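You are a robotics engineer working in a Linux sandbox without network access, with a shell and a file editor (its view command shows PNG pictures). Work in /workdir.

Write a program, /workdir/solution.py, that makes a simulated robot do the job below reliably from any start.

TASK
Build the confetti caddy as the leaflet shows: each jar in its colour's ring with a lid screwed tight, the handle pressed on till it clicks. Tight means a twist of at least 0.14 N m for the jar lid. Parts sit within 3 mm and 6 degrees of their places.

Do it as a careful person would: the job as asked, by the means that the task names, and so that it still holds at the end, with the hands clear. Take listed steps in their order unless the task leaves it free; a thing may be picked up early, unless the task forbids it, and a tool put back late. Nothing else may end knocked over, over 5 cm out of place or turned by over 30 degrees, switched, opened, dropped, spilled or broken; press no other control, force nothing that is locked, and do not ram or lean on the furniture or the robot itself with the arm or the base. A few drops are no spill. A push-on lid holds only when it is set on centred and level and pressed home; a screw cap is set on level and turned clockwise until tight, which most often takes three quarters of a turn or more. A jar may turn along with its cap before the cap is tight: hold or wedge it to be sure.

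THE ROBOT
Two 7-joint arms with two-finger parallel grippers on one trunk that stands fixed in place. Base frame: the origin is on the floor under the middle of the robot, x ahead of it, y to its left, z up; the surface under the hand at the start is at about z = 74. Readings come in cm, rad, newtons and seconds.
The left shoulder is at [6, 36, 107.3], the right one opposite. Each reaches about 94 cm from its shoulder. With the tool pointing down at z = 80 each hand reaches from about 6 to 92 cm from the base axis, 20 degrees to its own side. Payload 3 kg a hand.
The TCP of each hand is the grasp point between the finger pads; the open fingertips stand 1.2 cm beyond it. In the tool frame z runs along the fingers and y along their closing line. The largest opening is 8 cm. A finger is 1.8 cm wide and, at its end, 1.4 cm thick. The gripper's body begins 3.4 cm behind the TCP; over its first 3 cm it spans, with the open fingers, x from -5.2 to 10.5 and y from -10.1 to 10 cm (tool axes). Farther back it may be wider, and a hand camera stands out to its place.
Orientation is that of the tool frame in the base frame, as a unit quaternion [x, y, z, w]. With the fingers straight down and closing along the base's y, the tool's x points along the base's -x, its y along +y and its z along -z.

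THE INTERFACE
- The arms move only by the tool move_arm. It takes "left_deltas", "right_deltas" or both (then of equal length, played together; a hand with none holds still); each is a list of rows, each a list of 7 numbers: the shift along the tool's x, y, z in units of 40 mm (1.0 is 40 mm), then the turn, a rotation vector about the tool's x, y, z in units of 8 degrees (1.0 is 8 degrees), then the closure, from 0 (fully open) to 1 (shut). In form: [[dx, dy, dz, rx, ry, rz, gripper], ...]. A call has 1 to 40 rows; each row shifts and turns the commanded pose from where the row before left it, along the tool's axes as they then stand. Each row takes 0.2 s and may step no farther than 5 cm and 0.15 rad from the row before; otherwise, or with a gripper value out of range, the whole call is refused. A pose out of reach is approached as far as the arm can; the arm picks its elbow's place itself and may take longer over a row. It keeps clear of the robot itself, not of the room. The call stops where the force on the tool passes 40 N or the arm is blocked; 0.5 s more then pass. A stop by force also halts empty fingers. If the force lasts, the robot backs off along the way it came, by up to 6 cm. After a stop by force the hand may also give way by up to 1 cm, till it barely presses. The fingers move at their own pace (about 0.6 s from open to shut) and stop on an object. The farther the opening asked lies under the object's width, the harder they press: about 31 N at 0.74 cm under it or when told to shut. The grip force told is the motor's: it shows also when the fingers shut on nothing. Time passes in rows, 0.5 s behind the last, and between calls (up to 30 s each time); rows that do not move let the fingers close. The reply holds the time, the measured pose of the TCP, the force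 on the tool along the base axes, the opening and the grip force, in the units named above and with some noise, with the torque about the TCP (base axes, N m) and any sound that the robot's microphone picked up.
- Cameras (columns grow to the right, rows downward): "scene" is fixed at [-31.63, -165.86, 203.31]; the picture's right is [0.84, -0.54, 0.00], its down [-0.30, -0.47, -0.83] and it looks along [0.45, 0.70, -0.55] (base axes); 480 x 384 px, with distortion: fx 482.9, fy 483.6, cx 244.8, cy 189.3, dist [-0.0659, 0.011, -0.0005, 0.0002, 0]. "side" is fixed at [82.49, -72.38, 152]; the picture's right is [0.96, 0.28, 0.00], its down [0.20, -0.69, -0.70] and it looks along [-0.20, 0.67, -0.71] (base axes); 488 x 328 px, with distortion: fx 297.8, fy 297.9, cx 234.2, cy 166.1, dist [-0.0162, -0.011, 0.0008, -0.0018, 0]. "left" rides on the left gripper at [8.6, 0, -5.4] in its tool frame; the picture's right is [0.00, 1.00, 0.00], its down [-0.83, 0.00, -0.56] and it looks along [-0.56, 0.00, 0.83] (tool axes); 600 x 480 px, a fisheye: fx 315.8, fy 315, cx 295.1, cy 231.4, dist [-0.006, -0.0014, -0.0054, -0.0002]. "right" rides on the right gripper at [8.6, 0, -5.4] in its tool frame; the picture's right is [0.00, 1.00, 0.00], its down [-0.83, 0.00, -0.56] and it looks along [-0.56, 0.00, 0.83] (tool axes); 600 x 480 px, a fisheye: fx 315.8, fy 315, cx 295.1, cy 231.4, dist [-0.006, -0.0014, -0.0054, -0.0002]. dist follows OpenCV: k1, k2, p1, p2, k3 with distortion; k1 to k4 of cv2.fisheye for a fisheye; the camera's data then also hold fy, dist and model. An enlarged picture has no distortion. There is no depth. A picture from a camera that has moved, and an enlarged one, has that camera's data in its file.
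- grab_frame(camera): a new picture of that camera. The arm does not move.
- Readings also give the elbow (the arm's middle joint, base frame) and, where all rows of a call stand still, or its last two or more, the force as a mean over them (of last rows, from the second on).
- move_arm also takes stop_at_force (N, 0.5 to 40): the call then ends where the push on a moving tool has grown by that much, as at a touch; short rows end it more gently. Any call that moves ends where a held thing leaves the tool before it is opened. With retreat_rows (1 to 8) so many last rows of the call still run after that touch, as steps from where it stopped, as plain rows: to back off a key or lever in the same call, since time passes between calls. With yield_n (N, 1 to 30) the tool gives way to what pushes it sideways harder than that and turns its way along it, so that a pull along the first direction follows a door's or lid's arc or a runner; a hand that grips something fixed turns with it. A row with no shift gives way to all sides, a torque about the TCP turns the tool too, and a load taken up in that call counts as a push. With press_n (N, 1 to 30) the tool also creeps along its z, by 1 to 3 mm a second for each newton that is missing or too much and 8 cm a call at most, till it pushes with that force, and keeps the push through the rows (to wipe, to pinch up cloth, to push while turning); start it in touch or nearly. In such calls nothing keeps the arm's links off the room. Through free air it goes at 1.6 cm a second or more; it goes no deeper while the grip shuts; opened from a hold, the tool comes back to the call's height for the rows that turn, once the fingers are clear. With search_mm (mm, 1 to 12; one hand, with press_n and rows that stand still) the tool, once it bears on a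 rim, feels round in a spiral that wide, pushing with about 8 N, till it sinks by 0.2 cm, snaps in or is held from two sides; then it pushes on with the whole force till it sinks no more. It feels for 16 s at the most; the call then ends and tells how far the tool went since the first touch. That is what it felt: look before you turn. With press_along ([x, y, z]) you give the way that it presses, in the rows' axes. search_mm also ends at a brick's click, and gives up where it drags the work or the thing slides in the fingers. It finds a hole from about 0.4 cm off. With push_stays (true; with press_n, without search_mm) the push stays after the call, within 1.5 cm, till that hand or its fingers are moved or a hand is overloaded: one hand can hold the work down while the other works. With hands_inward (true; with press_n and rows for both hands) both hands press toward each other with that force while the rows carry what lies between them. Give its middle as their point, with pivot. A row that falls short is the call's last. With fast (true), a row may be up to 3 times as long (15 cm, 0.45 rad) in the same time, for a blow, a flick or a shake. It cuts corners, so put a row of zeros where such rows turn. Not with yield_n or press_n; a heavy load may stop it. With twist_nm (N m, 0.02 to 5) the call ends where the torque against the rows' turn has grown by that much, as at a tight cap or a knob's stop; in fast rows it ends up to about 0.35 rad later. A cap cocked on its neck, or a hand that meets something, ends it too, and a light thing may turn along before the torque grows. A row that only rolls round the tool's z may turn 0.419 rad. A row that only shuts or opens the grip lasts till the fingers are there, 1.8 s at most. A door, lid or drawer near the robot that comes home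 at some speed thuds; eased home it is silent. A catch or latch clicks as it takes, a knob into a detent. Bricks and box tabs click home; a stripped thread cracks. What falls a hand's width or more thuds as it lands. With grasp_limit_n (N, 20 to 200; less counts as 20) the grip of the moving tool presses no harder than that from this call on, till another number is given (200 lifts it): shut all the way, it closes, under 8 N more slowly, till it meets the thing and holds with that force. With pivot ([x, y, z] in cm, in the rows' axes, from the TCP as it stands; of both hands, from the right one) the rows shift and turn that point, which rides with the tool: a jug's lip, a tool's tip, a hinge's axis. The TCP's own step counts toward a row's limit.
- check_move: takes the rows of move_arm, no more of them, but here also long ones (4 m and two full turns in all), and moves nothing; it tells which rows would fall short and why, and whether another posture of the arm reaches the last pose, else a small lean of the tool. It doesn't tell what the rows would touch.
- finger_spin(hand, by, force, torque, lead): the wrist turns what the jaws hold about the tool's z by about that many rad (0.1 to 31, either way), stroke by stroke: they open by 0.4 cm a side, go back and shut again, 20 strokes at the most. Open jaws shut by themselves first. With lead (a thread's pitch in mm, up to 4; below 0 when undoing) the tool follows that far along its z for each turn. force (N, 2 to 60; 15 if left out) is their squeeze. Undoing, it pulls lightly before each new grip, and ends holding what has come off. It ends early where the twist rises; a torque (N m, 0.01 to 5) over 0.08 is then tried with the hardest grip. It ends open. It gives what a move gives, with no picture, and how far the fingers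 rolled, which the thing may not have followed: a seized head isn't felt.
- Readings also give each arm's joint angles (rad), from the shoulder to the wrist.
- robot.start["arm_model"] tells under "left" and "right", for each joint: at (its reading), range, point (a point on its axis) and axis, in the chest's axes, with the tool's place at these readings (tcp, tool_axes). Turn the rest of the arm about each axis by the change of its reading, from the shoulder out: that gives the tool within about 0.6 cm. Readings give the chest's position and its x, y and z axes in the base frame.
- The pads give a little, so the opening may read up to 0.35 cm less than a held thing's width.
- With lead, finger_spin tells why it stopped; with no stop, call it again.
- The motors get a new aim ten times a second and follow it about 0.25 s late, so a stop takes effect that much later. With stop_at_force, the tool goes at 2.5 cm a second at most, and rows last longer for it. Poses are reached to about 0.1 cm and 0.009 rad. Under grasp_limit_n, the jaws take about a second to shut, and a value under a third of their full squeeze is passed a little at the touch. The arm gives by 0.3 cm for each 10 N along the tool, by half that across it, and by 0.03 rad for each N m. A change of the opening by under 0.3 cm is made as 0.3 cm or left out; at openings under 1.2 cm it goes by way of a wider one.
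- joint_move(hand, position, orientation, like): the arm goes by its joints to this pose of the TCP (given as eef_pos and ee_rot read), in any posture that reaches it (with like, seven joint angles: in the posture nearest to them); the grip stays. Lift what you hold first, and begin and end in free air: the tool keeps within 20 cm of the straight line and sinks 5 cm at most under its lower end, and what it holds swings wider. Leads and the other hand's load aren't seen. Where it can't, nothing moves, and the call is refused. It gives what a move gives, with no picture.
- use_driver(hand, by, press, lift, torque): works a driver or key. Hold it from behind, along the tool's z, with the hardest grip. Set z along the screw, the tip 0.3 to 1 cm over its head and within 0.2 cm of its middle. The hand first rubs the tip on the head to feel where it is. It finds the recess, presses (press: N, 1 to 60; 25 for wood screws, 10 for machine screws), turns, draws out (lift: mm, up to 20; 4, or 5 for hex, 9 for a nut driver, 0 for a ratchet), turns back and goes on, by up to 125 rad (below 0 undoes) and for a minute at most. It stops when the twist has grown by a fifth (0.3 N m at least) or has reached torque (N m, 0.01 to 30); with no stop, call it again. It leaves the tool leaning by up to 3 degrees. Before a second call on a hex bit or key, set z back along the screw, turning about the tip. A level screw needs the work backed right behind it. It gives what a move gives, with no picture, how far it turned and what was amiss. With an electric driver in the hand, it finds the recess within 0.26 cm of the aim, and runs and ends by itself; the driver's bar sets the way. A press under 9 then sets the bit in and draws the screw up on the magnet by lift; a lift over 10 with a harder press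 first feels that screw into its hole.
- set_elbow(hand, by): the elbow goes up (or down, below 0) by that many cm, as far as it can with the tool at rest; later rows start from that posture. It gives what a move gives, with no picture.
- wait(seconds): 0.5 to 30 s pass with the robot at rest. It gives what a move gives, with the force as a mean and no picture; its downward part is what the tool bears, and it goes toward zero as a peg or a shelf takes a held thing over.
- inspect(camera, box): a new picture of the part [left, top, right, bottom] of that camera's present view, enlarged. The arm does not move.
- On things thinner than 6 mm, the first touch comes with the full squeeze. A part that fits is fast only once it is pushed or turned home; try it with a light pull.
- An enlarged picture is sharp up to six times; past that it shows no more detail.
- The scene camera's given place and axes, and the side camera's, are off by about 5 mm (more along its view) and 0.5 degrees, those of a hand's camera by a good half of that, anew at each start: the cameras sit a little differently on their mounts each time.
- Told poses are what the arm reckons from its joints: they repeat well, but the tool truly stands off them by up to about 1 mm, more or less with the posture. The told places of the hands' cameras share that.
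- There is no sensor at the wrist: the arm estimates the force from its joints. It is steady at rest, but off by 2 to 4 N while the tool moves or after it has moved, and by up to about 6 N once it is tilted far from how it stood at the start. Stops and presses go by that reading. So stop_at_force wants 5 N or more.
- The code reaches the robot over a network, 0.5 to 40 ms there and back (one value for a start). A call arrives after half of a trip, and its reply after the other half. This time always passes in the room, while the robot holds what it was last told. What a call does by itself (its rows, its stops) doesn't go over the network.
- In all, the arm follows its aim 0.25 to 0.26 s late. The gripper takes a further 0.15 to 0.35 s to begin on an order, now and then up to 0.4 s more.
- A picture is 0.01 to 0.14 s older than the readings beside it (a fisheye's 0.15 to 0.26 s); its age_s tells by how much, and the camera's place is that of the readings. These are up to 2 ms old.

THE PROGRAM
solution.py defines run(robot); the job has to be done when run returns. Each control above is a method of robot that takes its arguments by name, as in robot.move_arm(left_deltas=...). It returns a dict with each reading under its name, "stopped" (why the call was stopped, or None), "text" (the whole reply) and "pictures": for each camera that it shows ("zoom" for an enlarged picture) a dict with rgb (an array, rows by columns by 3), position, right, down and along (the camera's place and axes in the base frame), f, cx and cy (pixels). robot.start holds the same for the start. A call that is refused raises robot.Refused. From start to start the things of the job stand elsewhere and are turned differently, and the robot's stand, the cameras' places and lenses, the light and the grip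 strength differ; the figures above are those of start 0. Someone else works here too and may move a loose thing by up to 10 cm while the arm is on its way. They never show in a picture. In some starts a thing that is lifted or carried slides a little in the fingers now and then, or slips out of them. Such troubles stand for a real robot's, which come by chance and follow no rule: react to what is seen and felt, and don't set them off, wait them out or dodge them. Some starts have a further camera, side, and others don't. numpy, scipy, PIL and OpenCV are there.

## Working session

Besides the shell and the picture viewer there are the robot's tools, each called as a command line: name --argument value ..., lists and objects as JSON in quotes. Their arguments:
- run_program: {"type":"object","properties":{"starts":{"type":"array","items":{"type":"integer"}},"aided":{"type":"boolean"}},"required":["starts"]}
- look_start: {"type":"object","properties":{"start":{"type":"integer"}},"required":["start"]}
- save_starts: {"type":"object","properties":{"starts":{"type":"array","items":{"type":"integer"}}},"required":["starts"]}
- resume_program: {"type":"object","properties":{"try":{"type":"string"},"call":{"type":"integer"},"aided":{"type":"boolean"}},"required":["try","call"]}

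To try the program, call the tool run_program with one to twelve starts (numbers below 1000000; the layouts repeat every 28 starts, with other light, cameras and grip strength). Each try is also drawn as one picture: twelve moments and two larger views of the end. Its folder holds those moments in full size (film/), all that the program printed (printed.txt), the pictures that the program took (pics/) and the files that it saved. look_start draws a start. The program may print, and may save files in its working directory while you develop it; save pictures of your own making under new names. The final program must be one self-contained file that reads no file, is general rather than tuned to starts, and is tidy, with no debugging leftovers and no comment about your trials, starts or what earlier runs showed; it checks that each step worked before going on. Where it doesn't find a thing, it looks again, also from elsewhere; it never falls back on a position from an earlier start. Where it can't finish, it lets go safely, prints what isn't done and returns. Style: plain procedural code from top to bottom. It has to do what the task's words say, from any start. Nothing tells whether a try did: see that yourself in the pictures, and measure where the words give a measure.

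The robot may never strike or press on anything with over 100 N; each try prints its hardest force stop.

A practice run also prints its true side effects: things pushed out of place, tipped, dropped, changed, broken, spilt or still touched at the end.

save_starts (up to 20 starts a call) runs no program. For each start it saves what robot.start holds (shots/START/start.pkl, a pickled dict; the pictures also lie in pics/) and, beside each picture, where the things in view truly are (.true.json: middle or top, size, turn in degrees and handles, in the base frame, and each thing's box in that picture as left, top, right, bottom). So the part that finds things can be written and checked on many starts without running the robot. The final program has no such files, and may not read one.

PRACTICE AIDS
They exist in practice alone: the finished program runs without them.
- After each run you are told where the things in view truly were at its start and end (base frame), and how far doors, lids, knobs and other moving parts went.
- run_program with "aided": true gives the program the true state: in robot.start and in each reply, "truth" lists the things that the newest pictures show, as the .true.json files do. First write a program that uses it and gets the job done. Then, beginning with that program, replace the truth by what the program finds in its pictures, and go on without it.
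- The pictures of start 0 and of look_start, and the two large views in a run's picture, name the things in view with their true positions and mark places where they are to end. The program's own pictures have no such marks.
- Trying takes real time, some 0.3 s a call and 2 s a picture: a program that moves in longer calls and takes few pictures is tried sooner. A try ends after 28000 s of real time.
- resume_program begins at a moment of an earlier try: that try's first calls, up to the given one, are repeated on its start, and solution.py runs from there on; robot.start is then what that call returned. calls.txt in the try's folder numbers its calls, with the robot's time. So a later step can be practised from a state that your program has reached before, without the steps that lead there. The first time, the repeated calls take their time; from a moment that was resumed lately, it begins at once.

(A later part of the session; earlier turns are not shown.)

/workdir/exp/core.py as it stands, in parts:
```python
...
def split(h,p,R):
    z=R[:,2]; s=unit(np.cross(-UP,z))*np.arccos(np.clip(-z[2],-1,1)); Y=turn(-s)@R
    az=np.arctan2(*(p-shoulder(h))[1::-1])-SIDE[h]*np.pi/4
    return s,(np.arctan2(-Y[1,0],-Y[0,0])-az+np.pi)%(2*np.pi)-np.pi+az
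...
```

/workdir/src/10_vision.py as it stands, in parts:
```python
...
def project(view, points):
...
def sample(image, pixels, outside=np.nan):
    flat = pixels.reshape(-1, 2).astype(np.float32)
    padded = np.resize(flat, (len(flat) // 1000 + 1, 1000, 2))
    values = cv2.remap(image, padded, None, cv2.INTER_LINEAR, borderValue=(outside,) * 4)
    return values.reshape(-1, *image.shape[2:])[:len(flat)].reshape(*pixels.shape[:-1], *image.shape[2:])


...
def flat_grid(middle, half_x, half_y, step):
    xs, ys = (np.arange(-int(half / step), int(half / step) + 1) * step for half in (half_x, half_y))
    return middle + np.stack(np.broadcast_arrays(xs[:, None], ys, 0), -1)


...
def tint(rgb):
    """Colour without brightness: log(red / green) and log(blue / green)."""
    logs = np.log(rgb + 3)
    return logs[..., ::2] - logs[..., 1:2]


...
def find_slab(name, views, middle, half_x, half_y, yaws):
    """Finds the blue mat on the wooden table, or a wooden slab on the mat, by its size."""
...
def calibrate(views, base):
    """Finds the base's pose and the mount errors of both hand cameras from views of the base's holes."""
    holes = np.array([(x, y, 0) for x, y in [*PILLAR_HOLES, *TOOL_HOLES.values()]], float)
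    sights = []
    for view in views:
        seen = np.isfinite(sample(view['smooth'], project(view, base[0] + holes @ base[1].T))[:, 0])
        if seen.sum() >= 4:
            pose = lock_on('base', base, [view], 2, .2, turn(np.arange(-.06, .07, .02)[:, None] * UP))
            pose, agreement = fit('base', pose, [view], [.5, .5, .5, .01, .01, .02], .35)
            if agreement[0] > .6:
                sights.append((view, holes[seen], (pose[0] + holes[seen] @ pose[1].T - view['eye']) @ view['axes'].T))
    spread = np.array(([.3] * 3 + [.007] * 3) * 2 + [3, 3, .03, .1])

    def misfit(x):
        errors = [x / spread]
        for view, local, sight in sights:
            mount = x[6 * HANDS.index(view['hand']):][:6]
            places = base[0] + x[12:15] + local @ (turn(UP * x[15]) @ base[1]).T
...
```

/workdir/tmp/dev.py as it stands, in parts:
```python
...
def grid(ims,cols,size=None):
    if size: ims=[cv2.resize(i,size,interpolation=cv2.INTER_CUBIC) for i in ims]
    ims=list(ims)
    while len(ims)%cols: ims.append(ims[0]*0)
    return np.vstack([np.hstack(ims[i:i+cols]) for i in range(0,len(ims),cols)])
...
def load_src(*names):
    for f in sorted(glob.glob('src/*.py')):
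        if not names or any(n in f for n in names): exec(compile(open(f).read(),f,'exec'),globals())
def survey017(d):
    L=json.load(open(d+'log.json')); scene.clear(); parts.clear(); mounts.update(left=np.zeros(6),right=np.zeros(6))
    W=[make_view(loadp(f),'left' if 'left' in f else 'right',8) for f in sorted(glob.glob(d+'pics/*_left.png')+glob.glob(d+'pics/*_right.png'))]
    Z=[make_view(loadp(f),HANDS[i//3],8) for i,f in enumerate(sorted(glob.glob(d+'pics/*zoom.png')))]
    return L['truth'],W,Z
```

View /workdir/tmp/m.png

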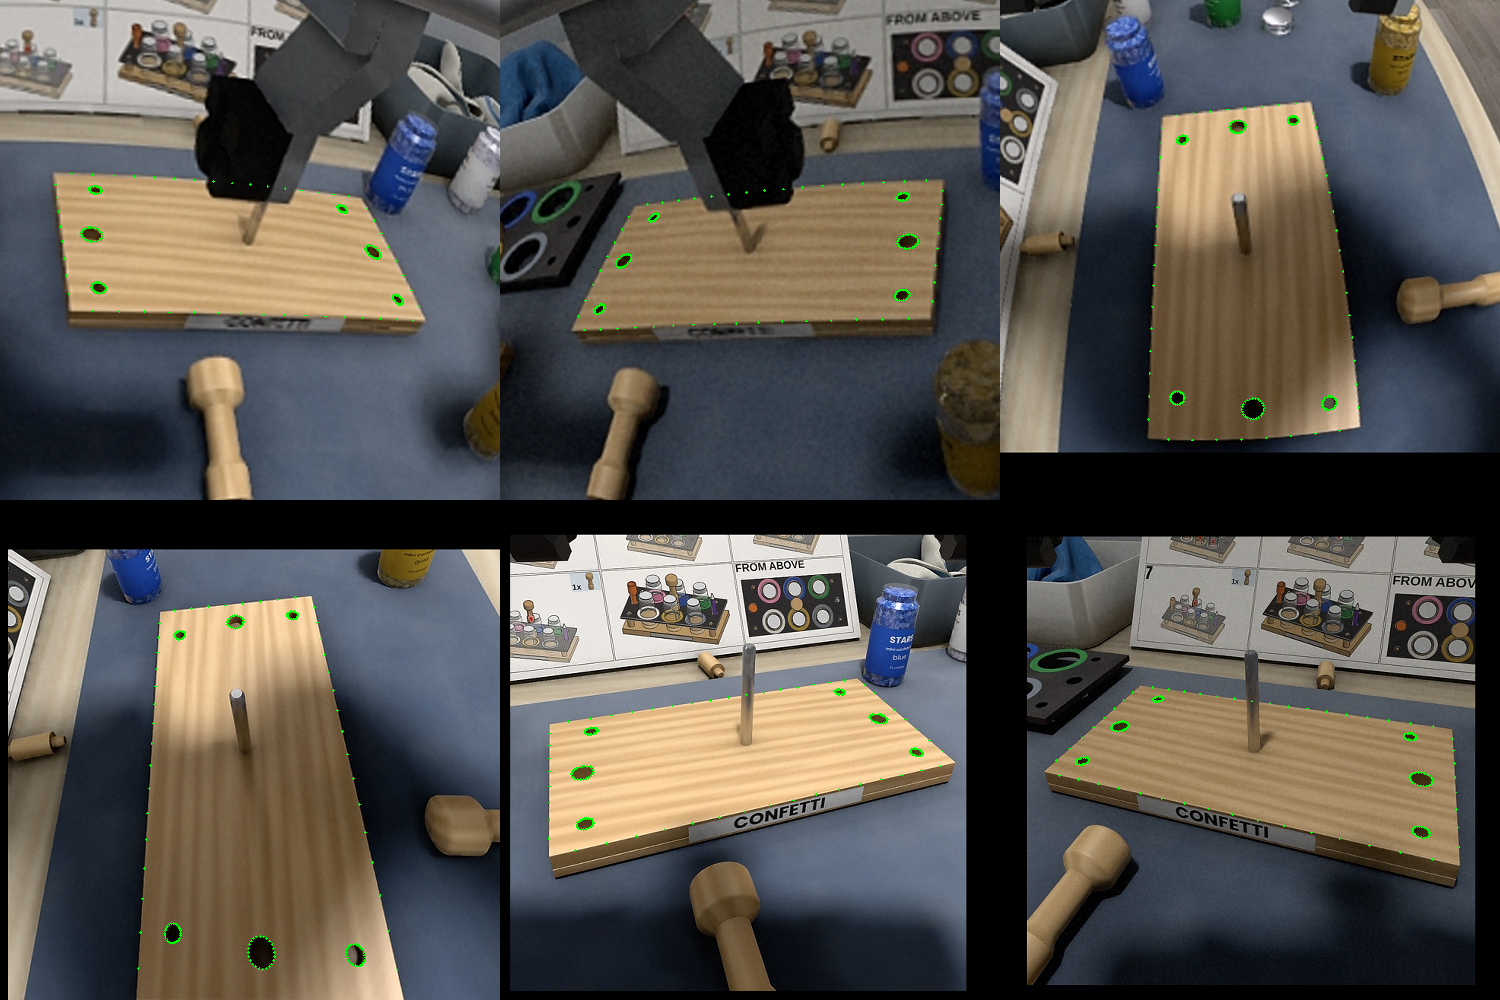

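```bash
cd /workdir; sed -i 's/turn(np.arange(-.06, .07, .02)\[:, None\] \* UP)/turn(np.arange(-.1, .11, .02)[:, None] * UP)/; s/if agreement\[0\] > .6:/if agreement[0] > .7:/' src/10_vision.py
cat > tmp/t7.py <<'E'
exec(open('tmp/dev.py').read()); load_src('00','10'); import pickle
import matplotlib; matplotlib.use('Agg'); import matplotlib.pyplot as plt
C={}; D={}
for d in sorted(glob.glob('runs/017_start*/')):
    T,W,Z=survey017(d); pl=np.array([t for t in T if t['name']=='well plate'][0]['centre'])
    mat,s=find_slab('mat',W[4:6],np.array([65,0]),45,75,np.radians(np.arange(-12,13,2)))
    base,s2=find_slab('base',W[4:6],mat[0],17,44,np.radians(np.arange(-12,13,2)))
    base,n=calibrate(W[2:]+Z,base); base,n=calibrate(W[2:]+Z,base); C[d]=(dict(mounts),base)
    get=lambda v,P: sample(v['smooth'],project(v,np.array(P,float)))
    ref={}
    for h in HANDS:
        x=np.array([np.nanmedian(tint(get(v,flat_grid(base[0],5,11,1).reshape(-1,3))),0) for v in W[2:] if v['hand']==h])
        ref[h]=np.nanmedian(x,0)
    print(d[9:],n,(mat[0]-pl)[:2],(base[0]-pl)[:2],ref,np.nanstd(x,0))
    for v in W[2:10]:
        items=[(t['name'].split()[0] if t['name']!='confetti scoop' else 'scoop',np.array(t['centre'])) for t in T if t['name']!='well plate']
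        items+=[('mat',np.array([pl[0]-24,pl[1]-y,74.8])) for y in (-12,20,35)]+[('table',np.array([pl[0]-28,pl[1]-y,74])) for y in (-8,20,35,60)]
        for nm,c in items:
            if np.linalg.norm((c-v['eye'])[:2])>30: continue
            x=np.median(get(v,c+np.random.uniform(-.3,.3,(20,3))),0)
            if np.isfinite(x).all(): D.setdefault(nm,[]).append(tint(x)-ref[v['hand']])
pickle.dump(C,open('tmp/cal017.pkl','wb'))
plt.figure(figsize=(14,10)); col=dict(wooden='brown',white='c',silver='gray',gold='gold',pink='magenta',blue='b',green='g',scoop='orange',picker='purple',jar='r',mat='k',table='tan')
for k,x in D.items():
    x=np.array(x); plt.scatter(*x.T,c=col[k],s=12,label=k); print(k,np.median(x,0),np.percentile(x,[10,90],axis=0).T.round(2).tolist())
plt.legend(); plt.grid(); plt.tight_layout(); plt.savefig('tmp/m.png',dpi=85)
E
python3 tmp/t7.py 2>&1 | grep -v -i warn
```

```text
Traceback (most recent call last):
  File "/workdir/tmp/t7.py", line 2, in <module>
    import matplotlib; matplotlib.use('Agg'); import matplotlib.pyplot as plt
    ^^^^^^^^^^^^^^^^^
ModuleNotFoundError: No module named 'matplotlib'
```

```bash
cd /workdir && ls && cat src/00_head.py
```

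```text
__pycache__
exp
pics
runs
shots
solution.py
src
start0
tmp
"""Builds the confetti caddy: pillars, well plate, jars, lids, scoop, pen and handle, in the leaflet's order.

Lengths are in cm, angles in rad unless a name or comment says degrees. A pose is (position, rotation matrix);
a turned part's z axis points to its upper end.
"""
import itertools

import cv2
import numpy as np
from scipy.optimize import least_squares, linear_sum_assignment
from scipy.spatial.transform import Rotation

HANDS = ('left', 'right')
SIDE = {'left': 1, 'right': -1}
OTHER = {'left': 'right', 'right': 'left'}
UP = np.array([0., 0., 1.])
LEVEL = np.eye(3)
DOWN = np.diag([-1., 1., -1.])
CAMERA_PLACE = np.array([8.6, 0, -5.4])
CAMERA_AXES = np.array([[0, 1, 0], [-.827, 0, -.562], [-.562, 0, .827]])

TABLE, MAT_TOP, BASE_TOP, PLATE_TOP = 74., 74.8, 76.6, 80.2
SLABS = {'mat': (16.5, 43.5, MAT_TOP), 'base': (6.25, 12.5, BASE_TOP), 'rack': (1.5, 10.5, 76.), 'stand': (1.5, 5, 77.)}
PILLAR_HOLES = [(4.5, -9.8), (4.5, 9.8), (-4.5, -10.7), (-4.5, 10.7)]
TOOL_HOLES = {'pen': (0, -10.6), 'scoop': (0, 10.6)}
RINGS = {'pink': (3.4, 6.2), 'blue': (3.4, 0), 'green': (3.4, -6.2),
         'white': (-3.4, 6.2), 'gold': (-3.4, 0), 'silver': (-3.4, -6.2)}

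# What the cameras see of each turned part: (radius, height) from its lower end to its upper end.
LOOKS = {name: np.array(profile, float) for name, profile in {
    'pillar': [(0, -2.4), (.25, -2.4), (.39, -2.15), (.39, -1.5), (.8, -1.5), (.8, 1.5), (.39, 1.5), (.39, 2.15),
               (.25, 2.4), (0, 2.4)],
    'jar': [(0, -4.3), (1.8, -4.3), (1.8, -3.3), (1.9, -3.3), (1.9, 1.25), (1.78, 1.25), (1.78, 3.1), (1.42, 3.55),
            (1.42, 4.1), (0, 4.1)],
    'lid': [(0, -.7), (1.7, -.7), (1.7, .55), (1.6, .7), (0, .7)],
    'scoop': [(0, -5.2), (.55, -5.2), (.55, 2), (1.05, 2.9), (1.05, 5.2), (.92, 5.2), (.92, 3), (0, 3)],
    'pen': [(0, -5.6), (.58, -5.6), (.58, 3.9), (.5, 3.9), (.1, 5.6), (0, 5.6)],
    'handle': [(0, -2), (.42, -2), (.42, -4.25), (1.1, -4.25), (1.1, -2.2), (.75, -1.5), (.75, 1.3), (1.5, 2.1),
               (1.5, 3.6), (1, 4.25), (0, 4.25)]}.items()}

mounts = {hand: np.zeros(6) for hand in HANDS}
readings = {}
scene = {}
parts = []


# ---------------------------------------------------------------- geometry

def unit(v):
    return v / (np.linalg.norm(v, axis=-1, keepdims=True) + 1e-12)


def turn(vector):
    return Rotation.from_rotvec(vector).as_matrix()


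def compose(a, b):
    return a[0] + a[1] @ b[0], a[1] @ b[1]


def invert(pose):
    return -pose[1].T @ pose[0], pose[1].T


def heading(angle):
    return np.array([np.cos(angle), np.sin(angle), 0])


def tipped(tilt, bearing):
    """The rotation that leans the upward axis by tilt toward a bearing."""
    return turn(tilt * np.cross(UP, heading(bearing)))


def tilt_of(pose):
    return np.arccos(np.clip(pose[1][2, 2], -1, 1))


def hand_boxes(width):
    """The gripper as boxes (lowest corner, highest corner) in the tool frame; the first six are the fingers."""
    fingers = [(.9, 1.4, -.65, 1.15), (1, 2, -1.6, -.65), (1.05, 2.6, -3.4, -1.6)]
    boxes = [[(-x, min(s * width / 2, s * (width / 2 + thick)), low), (x, max(s * width / 2, s * (width / 2 + thick)), high)]
             for x, thick, low, high in fingers for s in (-1, 1)]
    boxes += [[(-1.6, -10.3, -4.8), (1.6, 10.3, -3.4)], [(-2, -10.3, -11.3), (2, 10.3, -4.8)],
              [(-5.2, -1.6, -10.5), (-2, 1.6, -4.3)], [(7.3, -1.5, -8.3), (10.7, 1.5, -4.5)],
              [(2, -1, -10), (7.5, 1, -6.5)]]
    return np.array(boxes, float)


def box_points(low, high, spacing):
    axes = [np.linspace(a, b, int((b - a) / spacing) + 2) for a, b in zip(low, high)]
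    points = np.stack(np.meshgrid(*axes), -1).reshape(-1, 3)
    return points[((points == low) | (points == high)).any(1)]
```

```bash
cd /workdir && cat src/10_vision.py && cat tmp/dev.py && cat tmp/t7.py
```

```text
# ---------------------------------------------------------------- pictures and model edges

def make_view(picture, hand, width):
    """A hand camera's picture with its geometry; what the gripper hides is blanked."""
    view = dict(hand=hand, told_eye=np.array(picture['position'], float), rgb=picture['rgb'].astype(np.float32),
                told_axes=np.array([picture[k] for k in ('right', 'down', 'along')], float),
                f=(picture['f'], picture.get('fy', picture['f'])), middle=(picture['cx'], picture['cy']),
                fisheye=picture['dist'] if picture.get('model') == 'fisheye' else None, fields={})
    apply_mount(view)
    hidden = (picture['rgb'].max(2) == 0).astype(np.uint8) * bool(view['fisheye'])
    hidden = cv2.dilate(cv2.morphologyEx(hidden, cv2.MORPH_OPEN, np.ones((9, 9))), np.ones((9, 9)))
    palm = [[(-1.6, y, -4.8), (1.6, y + 2, -3.4)] for y in range(-10, 10, 2)]
    for low, high in [*hand_boxes(width)[:6], *np.array(palm)]:
        corners = view['told_eye'] + (box_points(low, high, 9) - CAMERA_PLACE) @ CAMERA_AXES.T @ view['told_axes']
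        cv2.fillConvexPoly(hidden, cv2.convexHull(np.clip(project(view, corners), -2e4, 2e4).astype(np.int32)), 1)
    view['smooth'] = cv2.GaussianBlur(view['rgb'], (0, 0), .7 if view['fisheye'] else 1.2)
    view['smooth'][hidden > 0] = np.nan
    return view


def apply_mount(view):
    """Corrects the told camera pose by the measured error of the camera's mount."""
    error = mounts[view['hand']]
    view['eye'] = view['told_eye'] + error[:3] @ view['told_axes']
    view['axes'] = turn(error[3:]).T @ view['told_axes']


def project(view, points):
    q = (points - view['eye']).astype(np.float32) @ view['axes'].T.astype(np.float32)
    x, y, z = q[..., 0], q[..., 1], q[..., 2]
    if view['fisheye']:
        k1, k2, k3, k4 = view['fisheye']
        r = np.sqrt(x * x + y * y) + 1e-6
        t = np.minimum(np.arctan2(r, z), 1.3)
        s = t * t
        scale = t * (1 + s * (k1 + s * (k2 + s * (k3 + s * k4)))) / r
    else:
        scale = 1 / np.maximum(z, .01)
    return np.stack([x * scale * view['f'][0] + view['middle'][0], y * scale * view['f'][1] + view['middle'][1]], -1)


def sample(image, pixels, outside=np.nan):
    flat = pixels.reshape(-1, 2).astype(np.float32)
    padded = np.resize(flat, (len(flat) // 1000 + 1, 1000, 2))
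    values = cv2.remap(image, padded, None, cv2.INTER_LINEAR, borderValue=(outside,) * 4)
    return values.reshape(-1, *image.shape[2:])[:len(flat)].reshape(*pixels.shape[:-1], *image.shape[2:])


def circle_edges(x, y, z, radius, count=24):
    a = np.arange(count) * 2 * np.pi / count
    out = np.stack([np.cos(a), np.sin(a), 0 * a], 1)
    return np.hstack([[x, y, z] + radius * out, np.cross(UP, out)])


def rectangle_edges(half_x, half_y, z):
    along_y = [[s * half_x, y, z, 0, 1, 0] for s in (-1, 1) for y in np.linspace(-.9, .9, 16) * half_y]
    along_x = [[x, s * half_y, z, 1, 0, 0] for s in (-1, 1) for x in np.linspace(-.8, .8, 8) * half_x]
    return np.array(along_y + along_x, float)


HOLE_EDGES = ([circle_edges(x, y, 0, .42) for x, y in PILLAR_HOLES]
              + [circle_edges(x, y, 0, .65) for x, y in TOOL_HOLES.values()])
FLAT_EDGES = {name: rectangle_edges(x, y, 0) for name, (x, y, _) in SLABS.items()}
FLAT_EDGES['base'] = np.vstack([FLAT_EDGES['base'], *HOLE_EDGES])
FLAT_EDGES['plate'] = np.vstack([circle_edges(x, y, 0, r) for x, y in RINGS.values() for r in (2.04, 2.75)])


def radius_at(profile, heights):
    outer = profile[np.argmin(profile[:, 1]):np.argmax(profile[:, 1]) + 2]
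    return np.interp(heights, np.maximum.accumulate(outer[:, 1]) + np.arange(len(outer)) * 1e-6, outer[:, 0], 0, 0)


def turned_edges(profile, eye, spacing):
    """The outline and the sharp rims that an eye sees of a turned shape, as points and tangents."""
    far, bearing = np.hypot(eye[0], eye[1]) + 1e-6, np.arctan2(eye[1], eye[0])
    steps = np.diff(profile, axis=0)
    normals = unit(steps[:, ::-1] * [1, -1])
    facing = lambda i, j, a: normals[i, 0] * (far * np.cos(a) - profile[j, 0]) + normals[i, 1] * (eye[2] - profile[j, 1]) > 0
    found = []
    for i, ((r, h), step, (out, up)) in enumerate(zip(profile, steps, normals)):
        length = np.linalg.norm(step)
        cosine = (r * out - up * (eye[2] - h)) / (out * far) if out > .01 else 2
        if abs(cosine) < 1:
            count = int(length * np.hypot(far, (eye[2] - h) * .5) / np.hypot(far, eye[2] - h) / spacing + .5)
            found += [[r + step[0] * t, h + step[1] * t, side * np.arccos(cosine), step[0] / length, step[1] / length, 0]
                      for t in (np.arange(count) + .5) / max(count, 1) for side in (-1, 1)]
        if i and r > 0:
            a = np.linspace(-np.pi, np.pi, max(8, int(2 * np.pi * r / spacing)), endpoint=False) + .1
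            before, after = facing(i - 1, i, a), facing(i, i, a)
            convex = steps[i - 1, 0] * step[1] - steps[i - 1, 1] * step[0] > 0
            crease = before & after & (normals[i - 1] @ normals[i] < .3)
            found += [[r, h, x, 0, 0, 1] for x in a[crease | (convex & (before != after))]]
    r, h, a, t_out, t_up, t_round = np.array(found).T[..., None]
    out = np.hstack([np.cos(a + bearing), np.sin(a + bearing), 0 * a])
    points = r * out + h * UP
    ray = points[:, None] + unit(eye - points)[:, None] * np.geomspace(.15, 9, 24)[:, None]
    inside = np.hypot(ray[..., 0], ray[..., 1]) < radius_at(profile, ray[..., 2]) - .03
    return np.hstack([points, t_out * out + t_up * UP + t_round * np.cross(UP, out)])[~inside.any(1)]


def edges(kind, pose, eye, spacing=.25):
    p, R = pose
    local = FLAT_EDGES[kind] if kind in FLAT_EDGES else turned_edges(LOOKS[kind], (eye - p) @ R, spacing)
    return p + local[:, :3] @ R.T, local[:, 3:] @ R.T


def edge_offsets(view, points, tangents, span):
    """How far the nearest strong edge of the picture lies from each model edge, in which direction, and how clear it is."""
    across = unit(np.cross(points - view['eye'], tangents))
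    pixel = np.linalg.norm(points - view['eye'], axis=1) / view['f'][0]
    reach = np.maximum(span, 3 * pixel)
    t = np.linspace(-1, 1, 33)
    line = points[:, None] + (reach[:, None] * t)[..., None] * across[:, None]
    step = (np.maximum(pixel, span / 16)[:, None] * across)[:, None]
    slide = (np.maximum(pixel, .04)[:, None] * tangents)[:, None]
    read = lambda shift: sample(view['smooth'], project(view, line + shift))
    change = np.linalg.norm(sum(read(k * slide + step) - read(k * slide - step) for k in (-1, 0, 1)), axis=2) / 3
    seen = np.isfinite(change).all(1)
    change = np.nan_to_num(change)
    peak = (change[:, 1:-1] >= change[:, :-2]) & (change[:, 1:-1] > change[:, 2:])
    merit = peak * np.sqrt(change[:, 1:-1]) * (1 - .5 * t[1:-1] ** 2)
    i, n = merit.argmax(1) + 1, np.arange(len(points))
    a, b, c = change[n, i - 1], change[n, i], change[n, i + 1]
    offset = reach * (t[i] + np.clip((a - c) / (2 * np.minimum(a - 2 * b + c, -1e-6)), -.5, .5) / 16)
    clear = b / (b + 4 + .06 * np.nan_to_num(read(0)[n, i]).mean(1)) * (merit.max(1) > 0)
    return offset, across, clear * seen, seen, pixel


def edge_equations(view, kind, pose, span):
    points, tangents = edges(kind, pose, view['eye'])
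    offset, across, clear, seen, pixel = edge_offsets(view, points, tangents, span)
    noise = np.hypot(.5 * pixel, .02)
    weight = clear / (1 + (offset / np.maximum(span / 3, 1.5 * noise)) ** 2) ** 2 / noise ** 2 / 8
    agreement = (clear * np.exp(-(offset / (2.5 * noise)) ** 2))[seen]
    return points, across, offset, weight, agreement


def fit(kind, pose, views, freedom, span=.4, frame=None):
    """Fits a pose to the pictures. freedom: the expected error in shift and turn along the frame's axes."""
    p, R = pose
    frame = np.eye(3) if frame is None else frame
    basis = np.kron(np.eye(2), frame) * freedom
    state = np.zeros(6)
    for reach in np.geomspace(span, .1, 7):
        normal, target, agreement = np.eye(6), -state, []
        for view in views:
            points, across, offset, weight, agreed = edge_equations(view, kind, (p, R), reach)
            rows = np.hstack([across, np.cross(points - p, across)]) @ basis
            normal, target = normal + (rows.T * weight) @ rows, target + (rows.T * weight) @ offset
            agreement.append(agreed.sum() / max(len(agreed), len(points) * .4))
        state = state + np.linalg.solve(normal, target)
        change = basis @ state
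        p, R = pose[0] + change[:3], turn(change[3:]) @ pose[1]
    return (p, R), np.array(agreement)


def edge_field(view, blur):
    """The direction of the picture's edges as a doubled angle; its length is near 1 on a clear edge."""
    blur = round(max(blur, 1.) * 2) / 2
    if blur not in view['fields']:
        smooth = cv2.GaussianBlur(np.log(view['rgb'] + 10), (0, 0), blur)
        gx, gy = (cv2.Sobel(smooth, -1, *order, scale=blur / 8) for order in ((1, 0), (0, 1)))
        xx, yy, xy = (gx * gx).sum(2), (gy * gy).sum(2), (gx * gy).sum(2)
        field = np.dstack([xx - yy, 2 * xy]) / (xx + yy + .05 ** 2)[..., None]
        view['fields'][blur] = field * np.isfinite(view['smooth'][..., :1])
    return view['fields'][blur]


def edge_scores(view, kind, R, centres, blur):
    """How well the picture's edges match the part at each of some neighbouring places (1 at best)."""
    middle = centres.mean(0)
    points, tangents = edges(kind, (middle, R), view['eye'], .3 + 1.5 * blur)
    du, dv = unit(project(view, points + .1 * tangents) - project(view, points)).T
    field = edge_field(view, blur * view['f'][0] / np.linalg.norm(middle - view['eye']))
    found = sample(field, project(view, centres[:, None] + (points - middle)), 0)
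    return (found[..., 0] @ (dv * dv - du * du) - found[..., 1] @ (2 * du * dv)) / len(points)


def flat_grid(middle, half_x, half_y, step):
    xs, ys = (np.arange(-int(half / step), int(half / step) + 1) * step for half in (half_x, half_y))
    return middle + np.stack(np.broadcast_arrays(xs[:, None], ys, 0), -1)


def lock_on(kind, pose, views, reach, step=.12, turns=(LEVEL,)):
    """Shifts a pose sideways, by reach at most, and turns it to where its edges match the pictures best."""
    centres = flat_grid(pose[0], reach, reach, step).reshape(-1, 3)
    scores = np.array([sum(edge_scores(view, kind, R @ pose[1], centres, step) for view in views) for R in turns])
    which, where = np.unravel_index(scores.argmax(), scores.shape)
    return centres[where], turns[which] @ pose[1]


def tint(rgb):
    """Colour without brightness: log(red / green) and log(blue / green)."""
    logs = np.log(rgb + 3)
    return logs[..., ::2] - logs[..., 1:2]


def middle_value(values):
    """The median over the first axis, leaving out what is not seen."""
    ordered, count = np.sort(values, 0), np.isfinite(values).sum(0, keepdims=True)
    return np.take_along_axis(ordered, count // 2, 0)[0]


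def find_slab(name, views, middle, half_x, half_y, yaws):
    """Finds the blue mat on the wooden table, or a wooden slab on the mat, by its size."""
    size_x, size_y, top = SLABS[name]
    step, best = .25, (-np.inf, None)
    for yaw in yaws:
        places = flat_grid(0, half_x + 3, half_y + 3, step) @ turn(UP * yaw).T + [*middle[:2], top]
        colours = [tint(sample(view['smooth'], project(view, places))) for view in views]
        warmth = middle_value(np.array([c[..., 0] - c[..., 1] for c in colours]))
        neutral = np.nanpercentile(warmth, [10, 90]).mean()
        warm = np.nan_to_num(np.clip((warmth - neutral) * 4, -1, 1)) * (-1 if name == 'mat' else 1)
        sizes = [(int(2 * (size_y + m) / step) | 1, int(2 * (size_x + m) / step) | 1) for m in (-1.5, 0, 1.5)]
        core, slab, around = (cv2.boxFilter(warm, -1, size, normalize=False, borderType=cv2.BORDER_CONSTANT) for size in sizes)
        areas = np.diff(np.prod(sizes, 1))
        score = ((slab - core) / areas[0] - (around - slab) / areas[1]) / 2
        if score.max() > best[0]:
            best = score.max(), (places.reshape(-1, 3)[score.argmax()], turn(UP * yaw))
    return best[1], best[0]


def calibrate(views, base):
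    """Finds the base's pose and the mount errors of both hand cameras from views of the base's holes."""
    holes = np.array([(x, y, 0) for x, y in [*PILLAR_HOLES, *TOOL_HOLES.values()]], float)
    sights = []
    for view in views:
        seen = np.isfinite(sample(view['smooth'], project(view, base[0] + holes @ base[1].T))[:, 0])
        if seen.sum() >= 4:
            pose = lock_on('base', base, [view], 2, .2, turn(np.arange(-.1, .11, .02)[:, None] * UP))
            pose, agreement = fit('base', pose, [view], [.5, .5, .5, .01, .01, .02], .35)
            if agreement[0] > .7:
                sights.append((view, holes[seen], (pose[0] + holes[seen] @ pose[1].T - view['eye']) @ view['axes'].T))
    spread = np.array(([.3] * 3 + [.007] * 3) * 2 + [3, 3, .03, .1])

    def misfit(x):
        errors = [x / spread]
        for view, local, sight in sights:
            mount = x[6 * HANDS.index(view['hand']):][:6]
            places = base[0] + x[12:15] + local @ (turn(UP * x[15]) @ base[1]).T
            expected = ((places - view['told_eye']) @ view['told_axes'].T - mount[:3]) @ turn(mount[3:])
            errors.append(np.cross(unit(sight), expected).ravel() / (.12 if view['fisheye'] else .08))
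        return np.concatenate(errors)

    x = least_squares(misfit, np.zeros(16), x_scale=spread, loss='soft_l1', f_scale=2).x
    mounts.update(left=x[:6], right=x[6:12])
    for view in views:
        apply_mount(view)
    counts = [sum(view['hand'] == hand for view, _, _ in sights) for hand in HANDS]
    return (base[0] + x[12:15], turn(UP * x[15]) @ base[1]), min(counts)


import sys,glob,json,numpy as np,cv2,time
from scipy.spatial.transform import Rotation
np.set_printoptions(precision=3,suppress=True,linewidth=200)
def loadp(path):
    c=json.load(open(path[:-4]+'.json')); c['rgb']=cv2.imread(path)[:,:,::-1].copy(); return c
def save(p,rgb): cv2.imwrite(p,np.ascontiguousarray(np.clip(rgb,0,255).astype(np.uint8)[:,:,::-1]))
def grid(ims,cols,size=None):
    if size: ims=[cv2.resize(i,size,interpolation=cv2.INTER_CUBIC) for i in ims]
    ims=list(ims)
    while len(ims)%cols: ims.append(ims[0]*0)
    return np.vstack([np.hstack(ims[i:i+cols]) for i in range(0,len(ims),cols)])
UP=np.array([0.,0,1]); HANDS=('left','right')
def turn(v): return Rotation.from_rotvec(v).as_matrix()
def unit(v): return v/(np.linalg.norm(v,axis=-1,keepdims=True)+1e-12)
def overlay(v,items,c=None,rad=None,size=500,flip=True):
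    im=v['rgb']; k=size/max(im.shape[:2]); o=np.zeros(2)
    if c is not None:
        u=project(v,np.array(c,float)); r=rad/np.linalg.norm(c-v['eye'])*v['f'][0]; k=size/2/r; o=u-r
    im=cv2.warpAffine(im,np.array([[k,0,-k*o[0]],[0,k,-k*o[1]]],float),(size,size),flags=cv2.INTER_CUBIC)
    for kind,ps in items:
        for u in (project(v,edges(kind,ps,v['eye'],.15)[0])-o)*k:
            if abs(u).max()<5000: cv2.circle(im,tuple(int(x*16) for x in u),13,(0,255,0) if kind!='jar' else (255,0,0),-1,cv2.LINE_AA,4)
    return im[::-1,::-1].copy() if flip else im
def load_src(*names):
    for f in sorted(glob.glob('src/*.py')):
        if not names or any(n in f for n in names): exec(compile(open(f).read(),f,'exec'),globals())
def survey017(d):
    L=json.load(open(d+'log.json')); scene.clear(); parts.clear(); mounts.update(left=np.zeros(6),right=np.zeros(6))
    W=[make_view(loadp(f),'left' if 'left' in f else 'right',8) for f in sorted(glob.glob(d+'pics/*_left.png')+glob.glob(d+'pics/*_right.png'))]
    Z=[make_view(loadp(f),HANDS[i//3],8) for i,f in enumerate(sorted(glob.glob(d+'pics/*zoom.png')))]
    return L['truth'],W,Z
exec(open('tmp/dev.py').read()); load_src('00','10'); import pickle
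import matplotlib; matplotlib.use('Agg'); import matplotlib.pyplot as plt
C={}; D={}
for d in sorted(glob.glob('runs/017_start*/')):
    T,W,Z=survey017(d); pl=np.array([t for t in T if t['name']=='well plate'][0]['centre'])
    mat,s=find_slab('mat',W[4:6],np.array([65,0]),45,75,np.radians(np.arange(-12,13,2)))
    base,s2=find_slab('base',W[4:6],mat[0],17,44,np.radians(np.arange(-12,13,2)))
    base,n=calibrate(W[2:]+Z,base); base,n=calibrate(W[2:]+Z,base); C[d]=(dict(mounts),base)
    get=lambda v,P: sample(v['smooth'],project(v,np.array(P,float)))
    ref={}
    for h in HANDS:
        x=np.array([np.nanmedian(tint(get(v,flat_grid(base[0],5,11,1).reshape(-1,3))),0) for v in W[2:] if v['hand']==h])
        ref[h]=np.nanmedian(x,0)
    print(d[9:],n,(mat[0]-pl)[:2],(base[0]-pl)[:2],ref,np.nanstd(x,0))
    for v in W[2:10]:
        items=[(t['name'].split()[0] if t['name']!='confetti scoop' else 'scoop',np.array(t['centre'])) for t in T if t['name']!='well plate']
        items+=[('mat',np.array([pl[0]-24,pl[1]-y,74.8])) for y in (-12,20,35)]+[('table',np.array([pl[0]-28,pl[1]-y,74])) for y in (-8,20,35,60)]
        for nm,c in items:
            if np.linalg.norm((c-v['eye'])[:2])>30: continue
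            x=np.median(get(v,c+np.random.uniform(-.3,.3,(20,3))),0)
            if np.isfinite(x).all(): D.setdefault(nm,[]).append(tint(x)-ref[v['hand']])
pickle.dump(C,open('tmp/cal017.pkl','wb'))
plt.figure(figsize=(14,10)); col=dict(wooden='brown',white='c',silver='gray',gold='gold',pink='magenta',blue='b',green='g',scoop='orange',picker='purple',jar='r',mat='k',table='tan')
for k,x in D.items():
    x=np.array(x); plt.scatter(*x.T,c=col[k],s=12,label=k); print(k,np.median(x,0),np.percentile(x,[10,90],axis=0).T.round(2).tolist())
plt.legend(); plt.grid(); plt.tight_layout(); plt.savefig('tmp/m.png',dpi=85)
```

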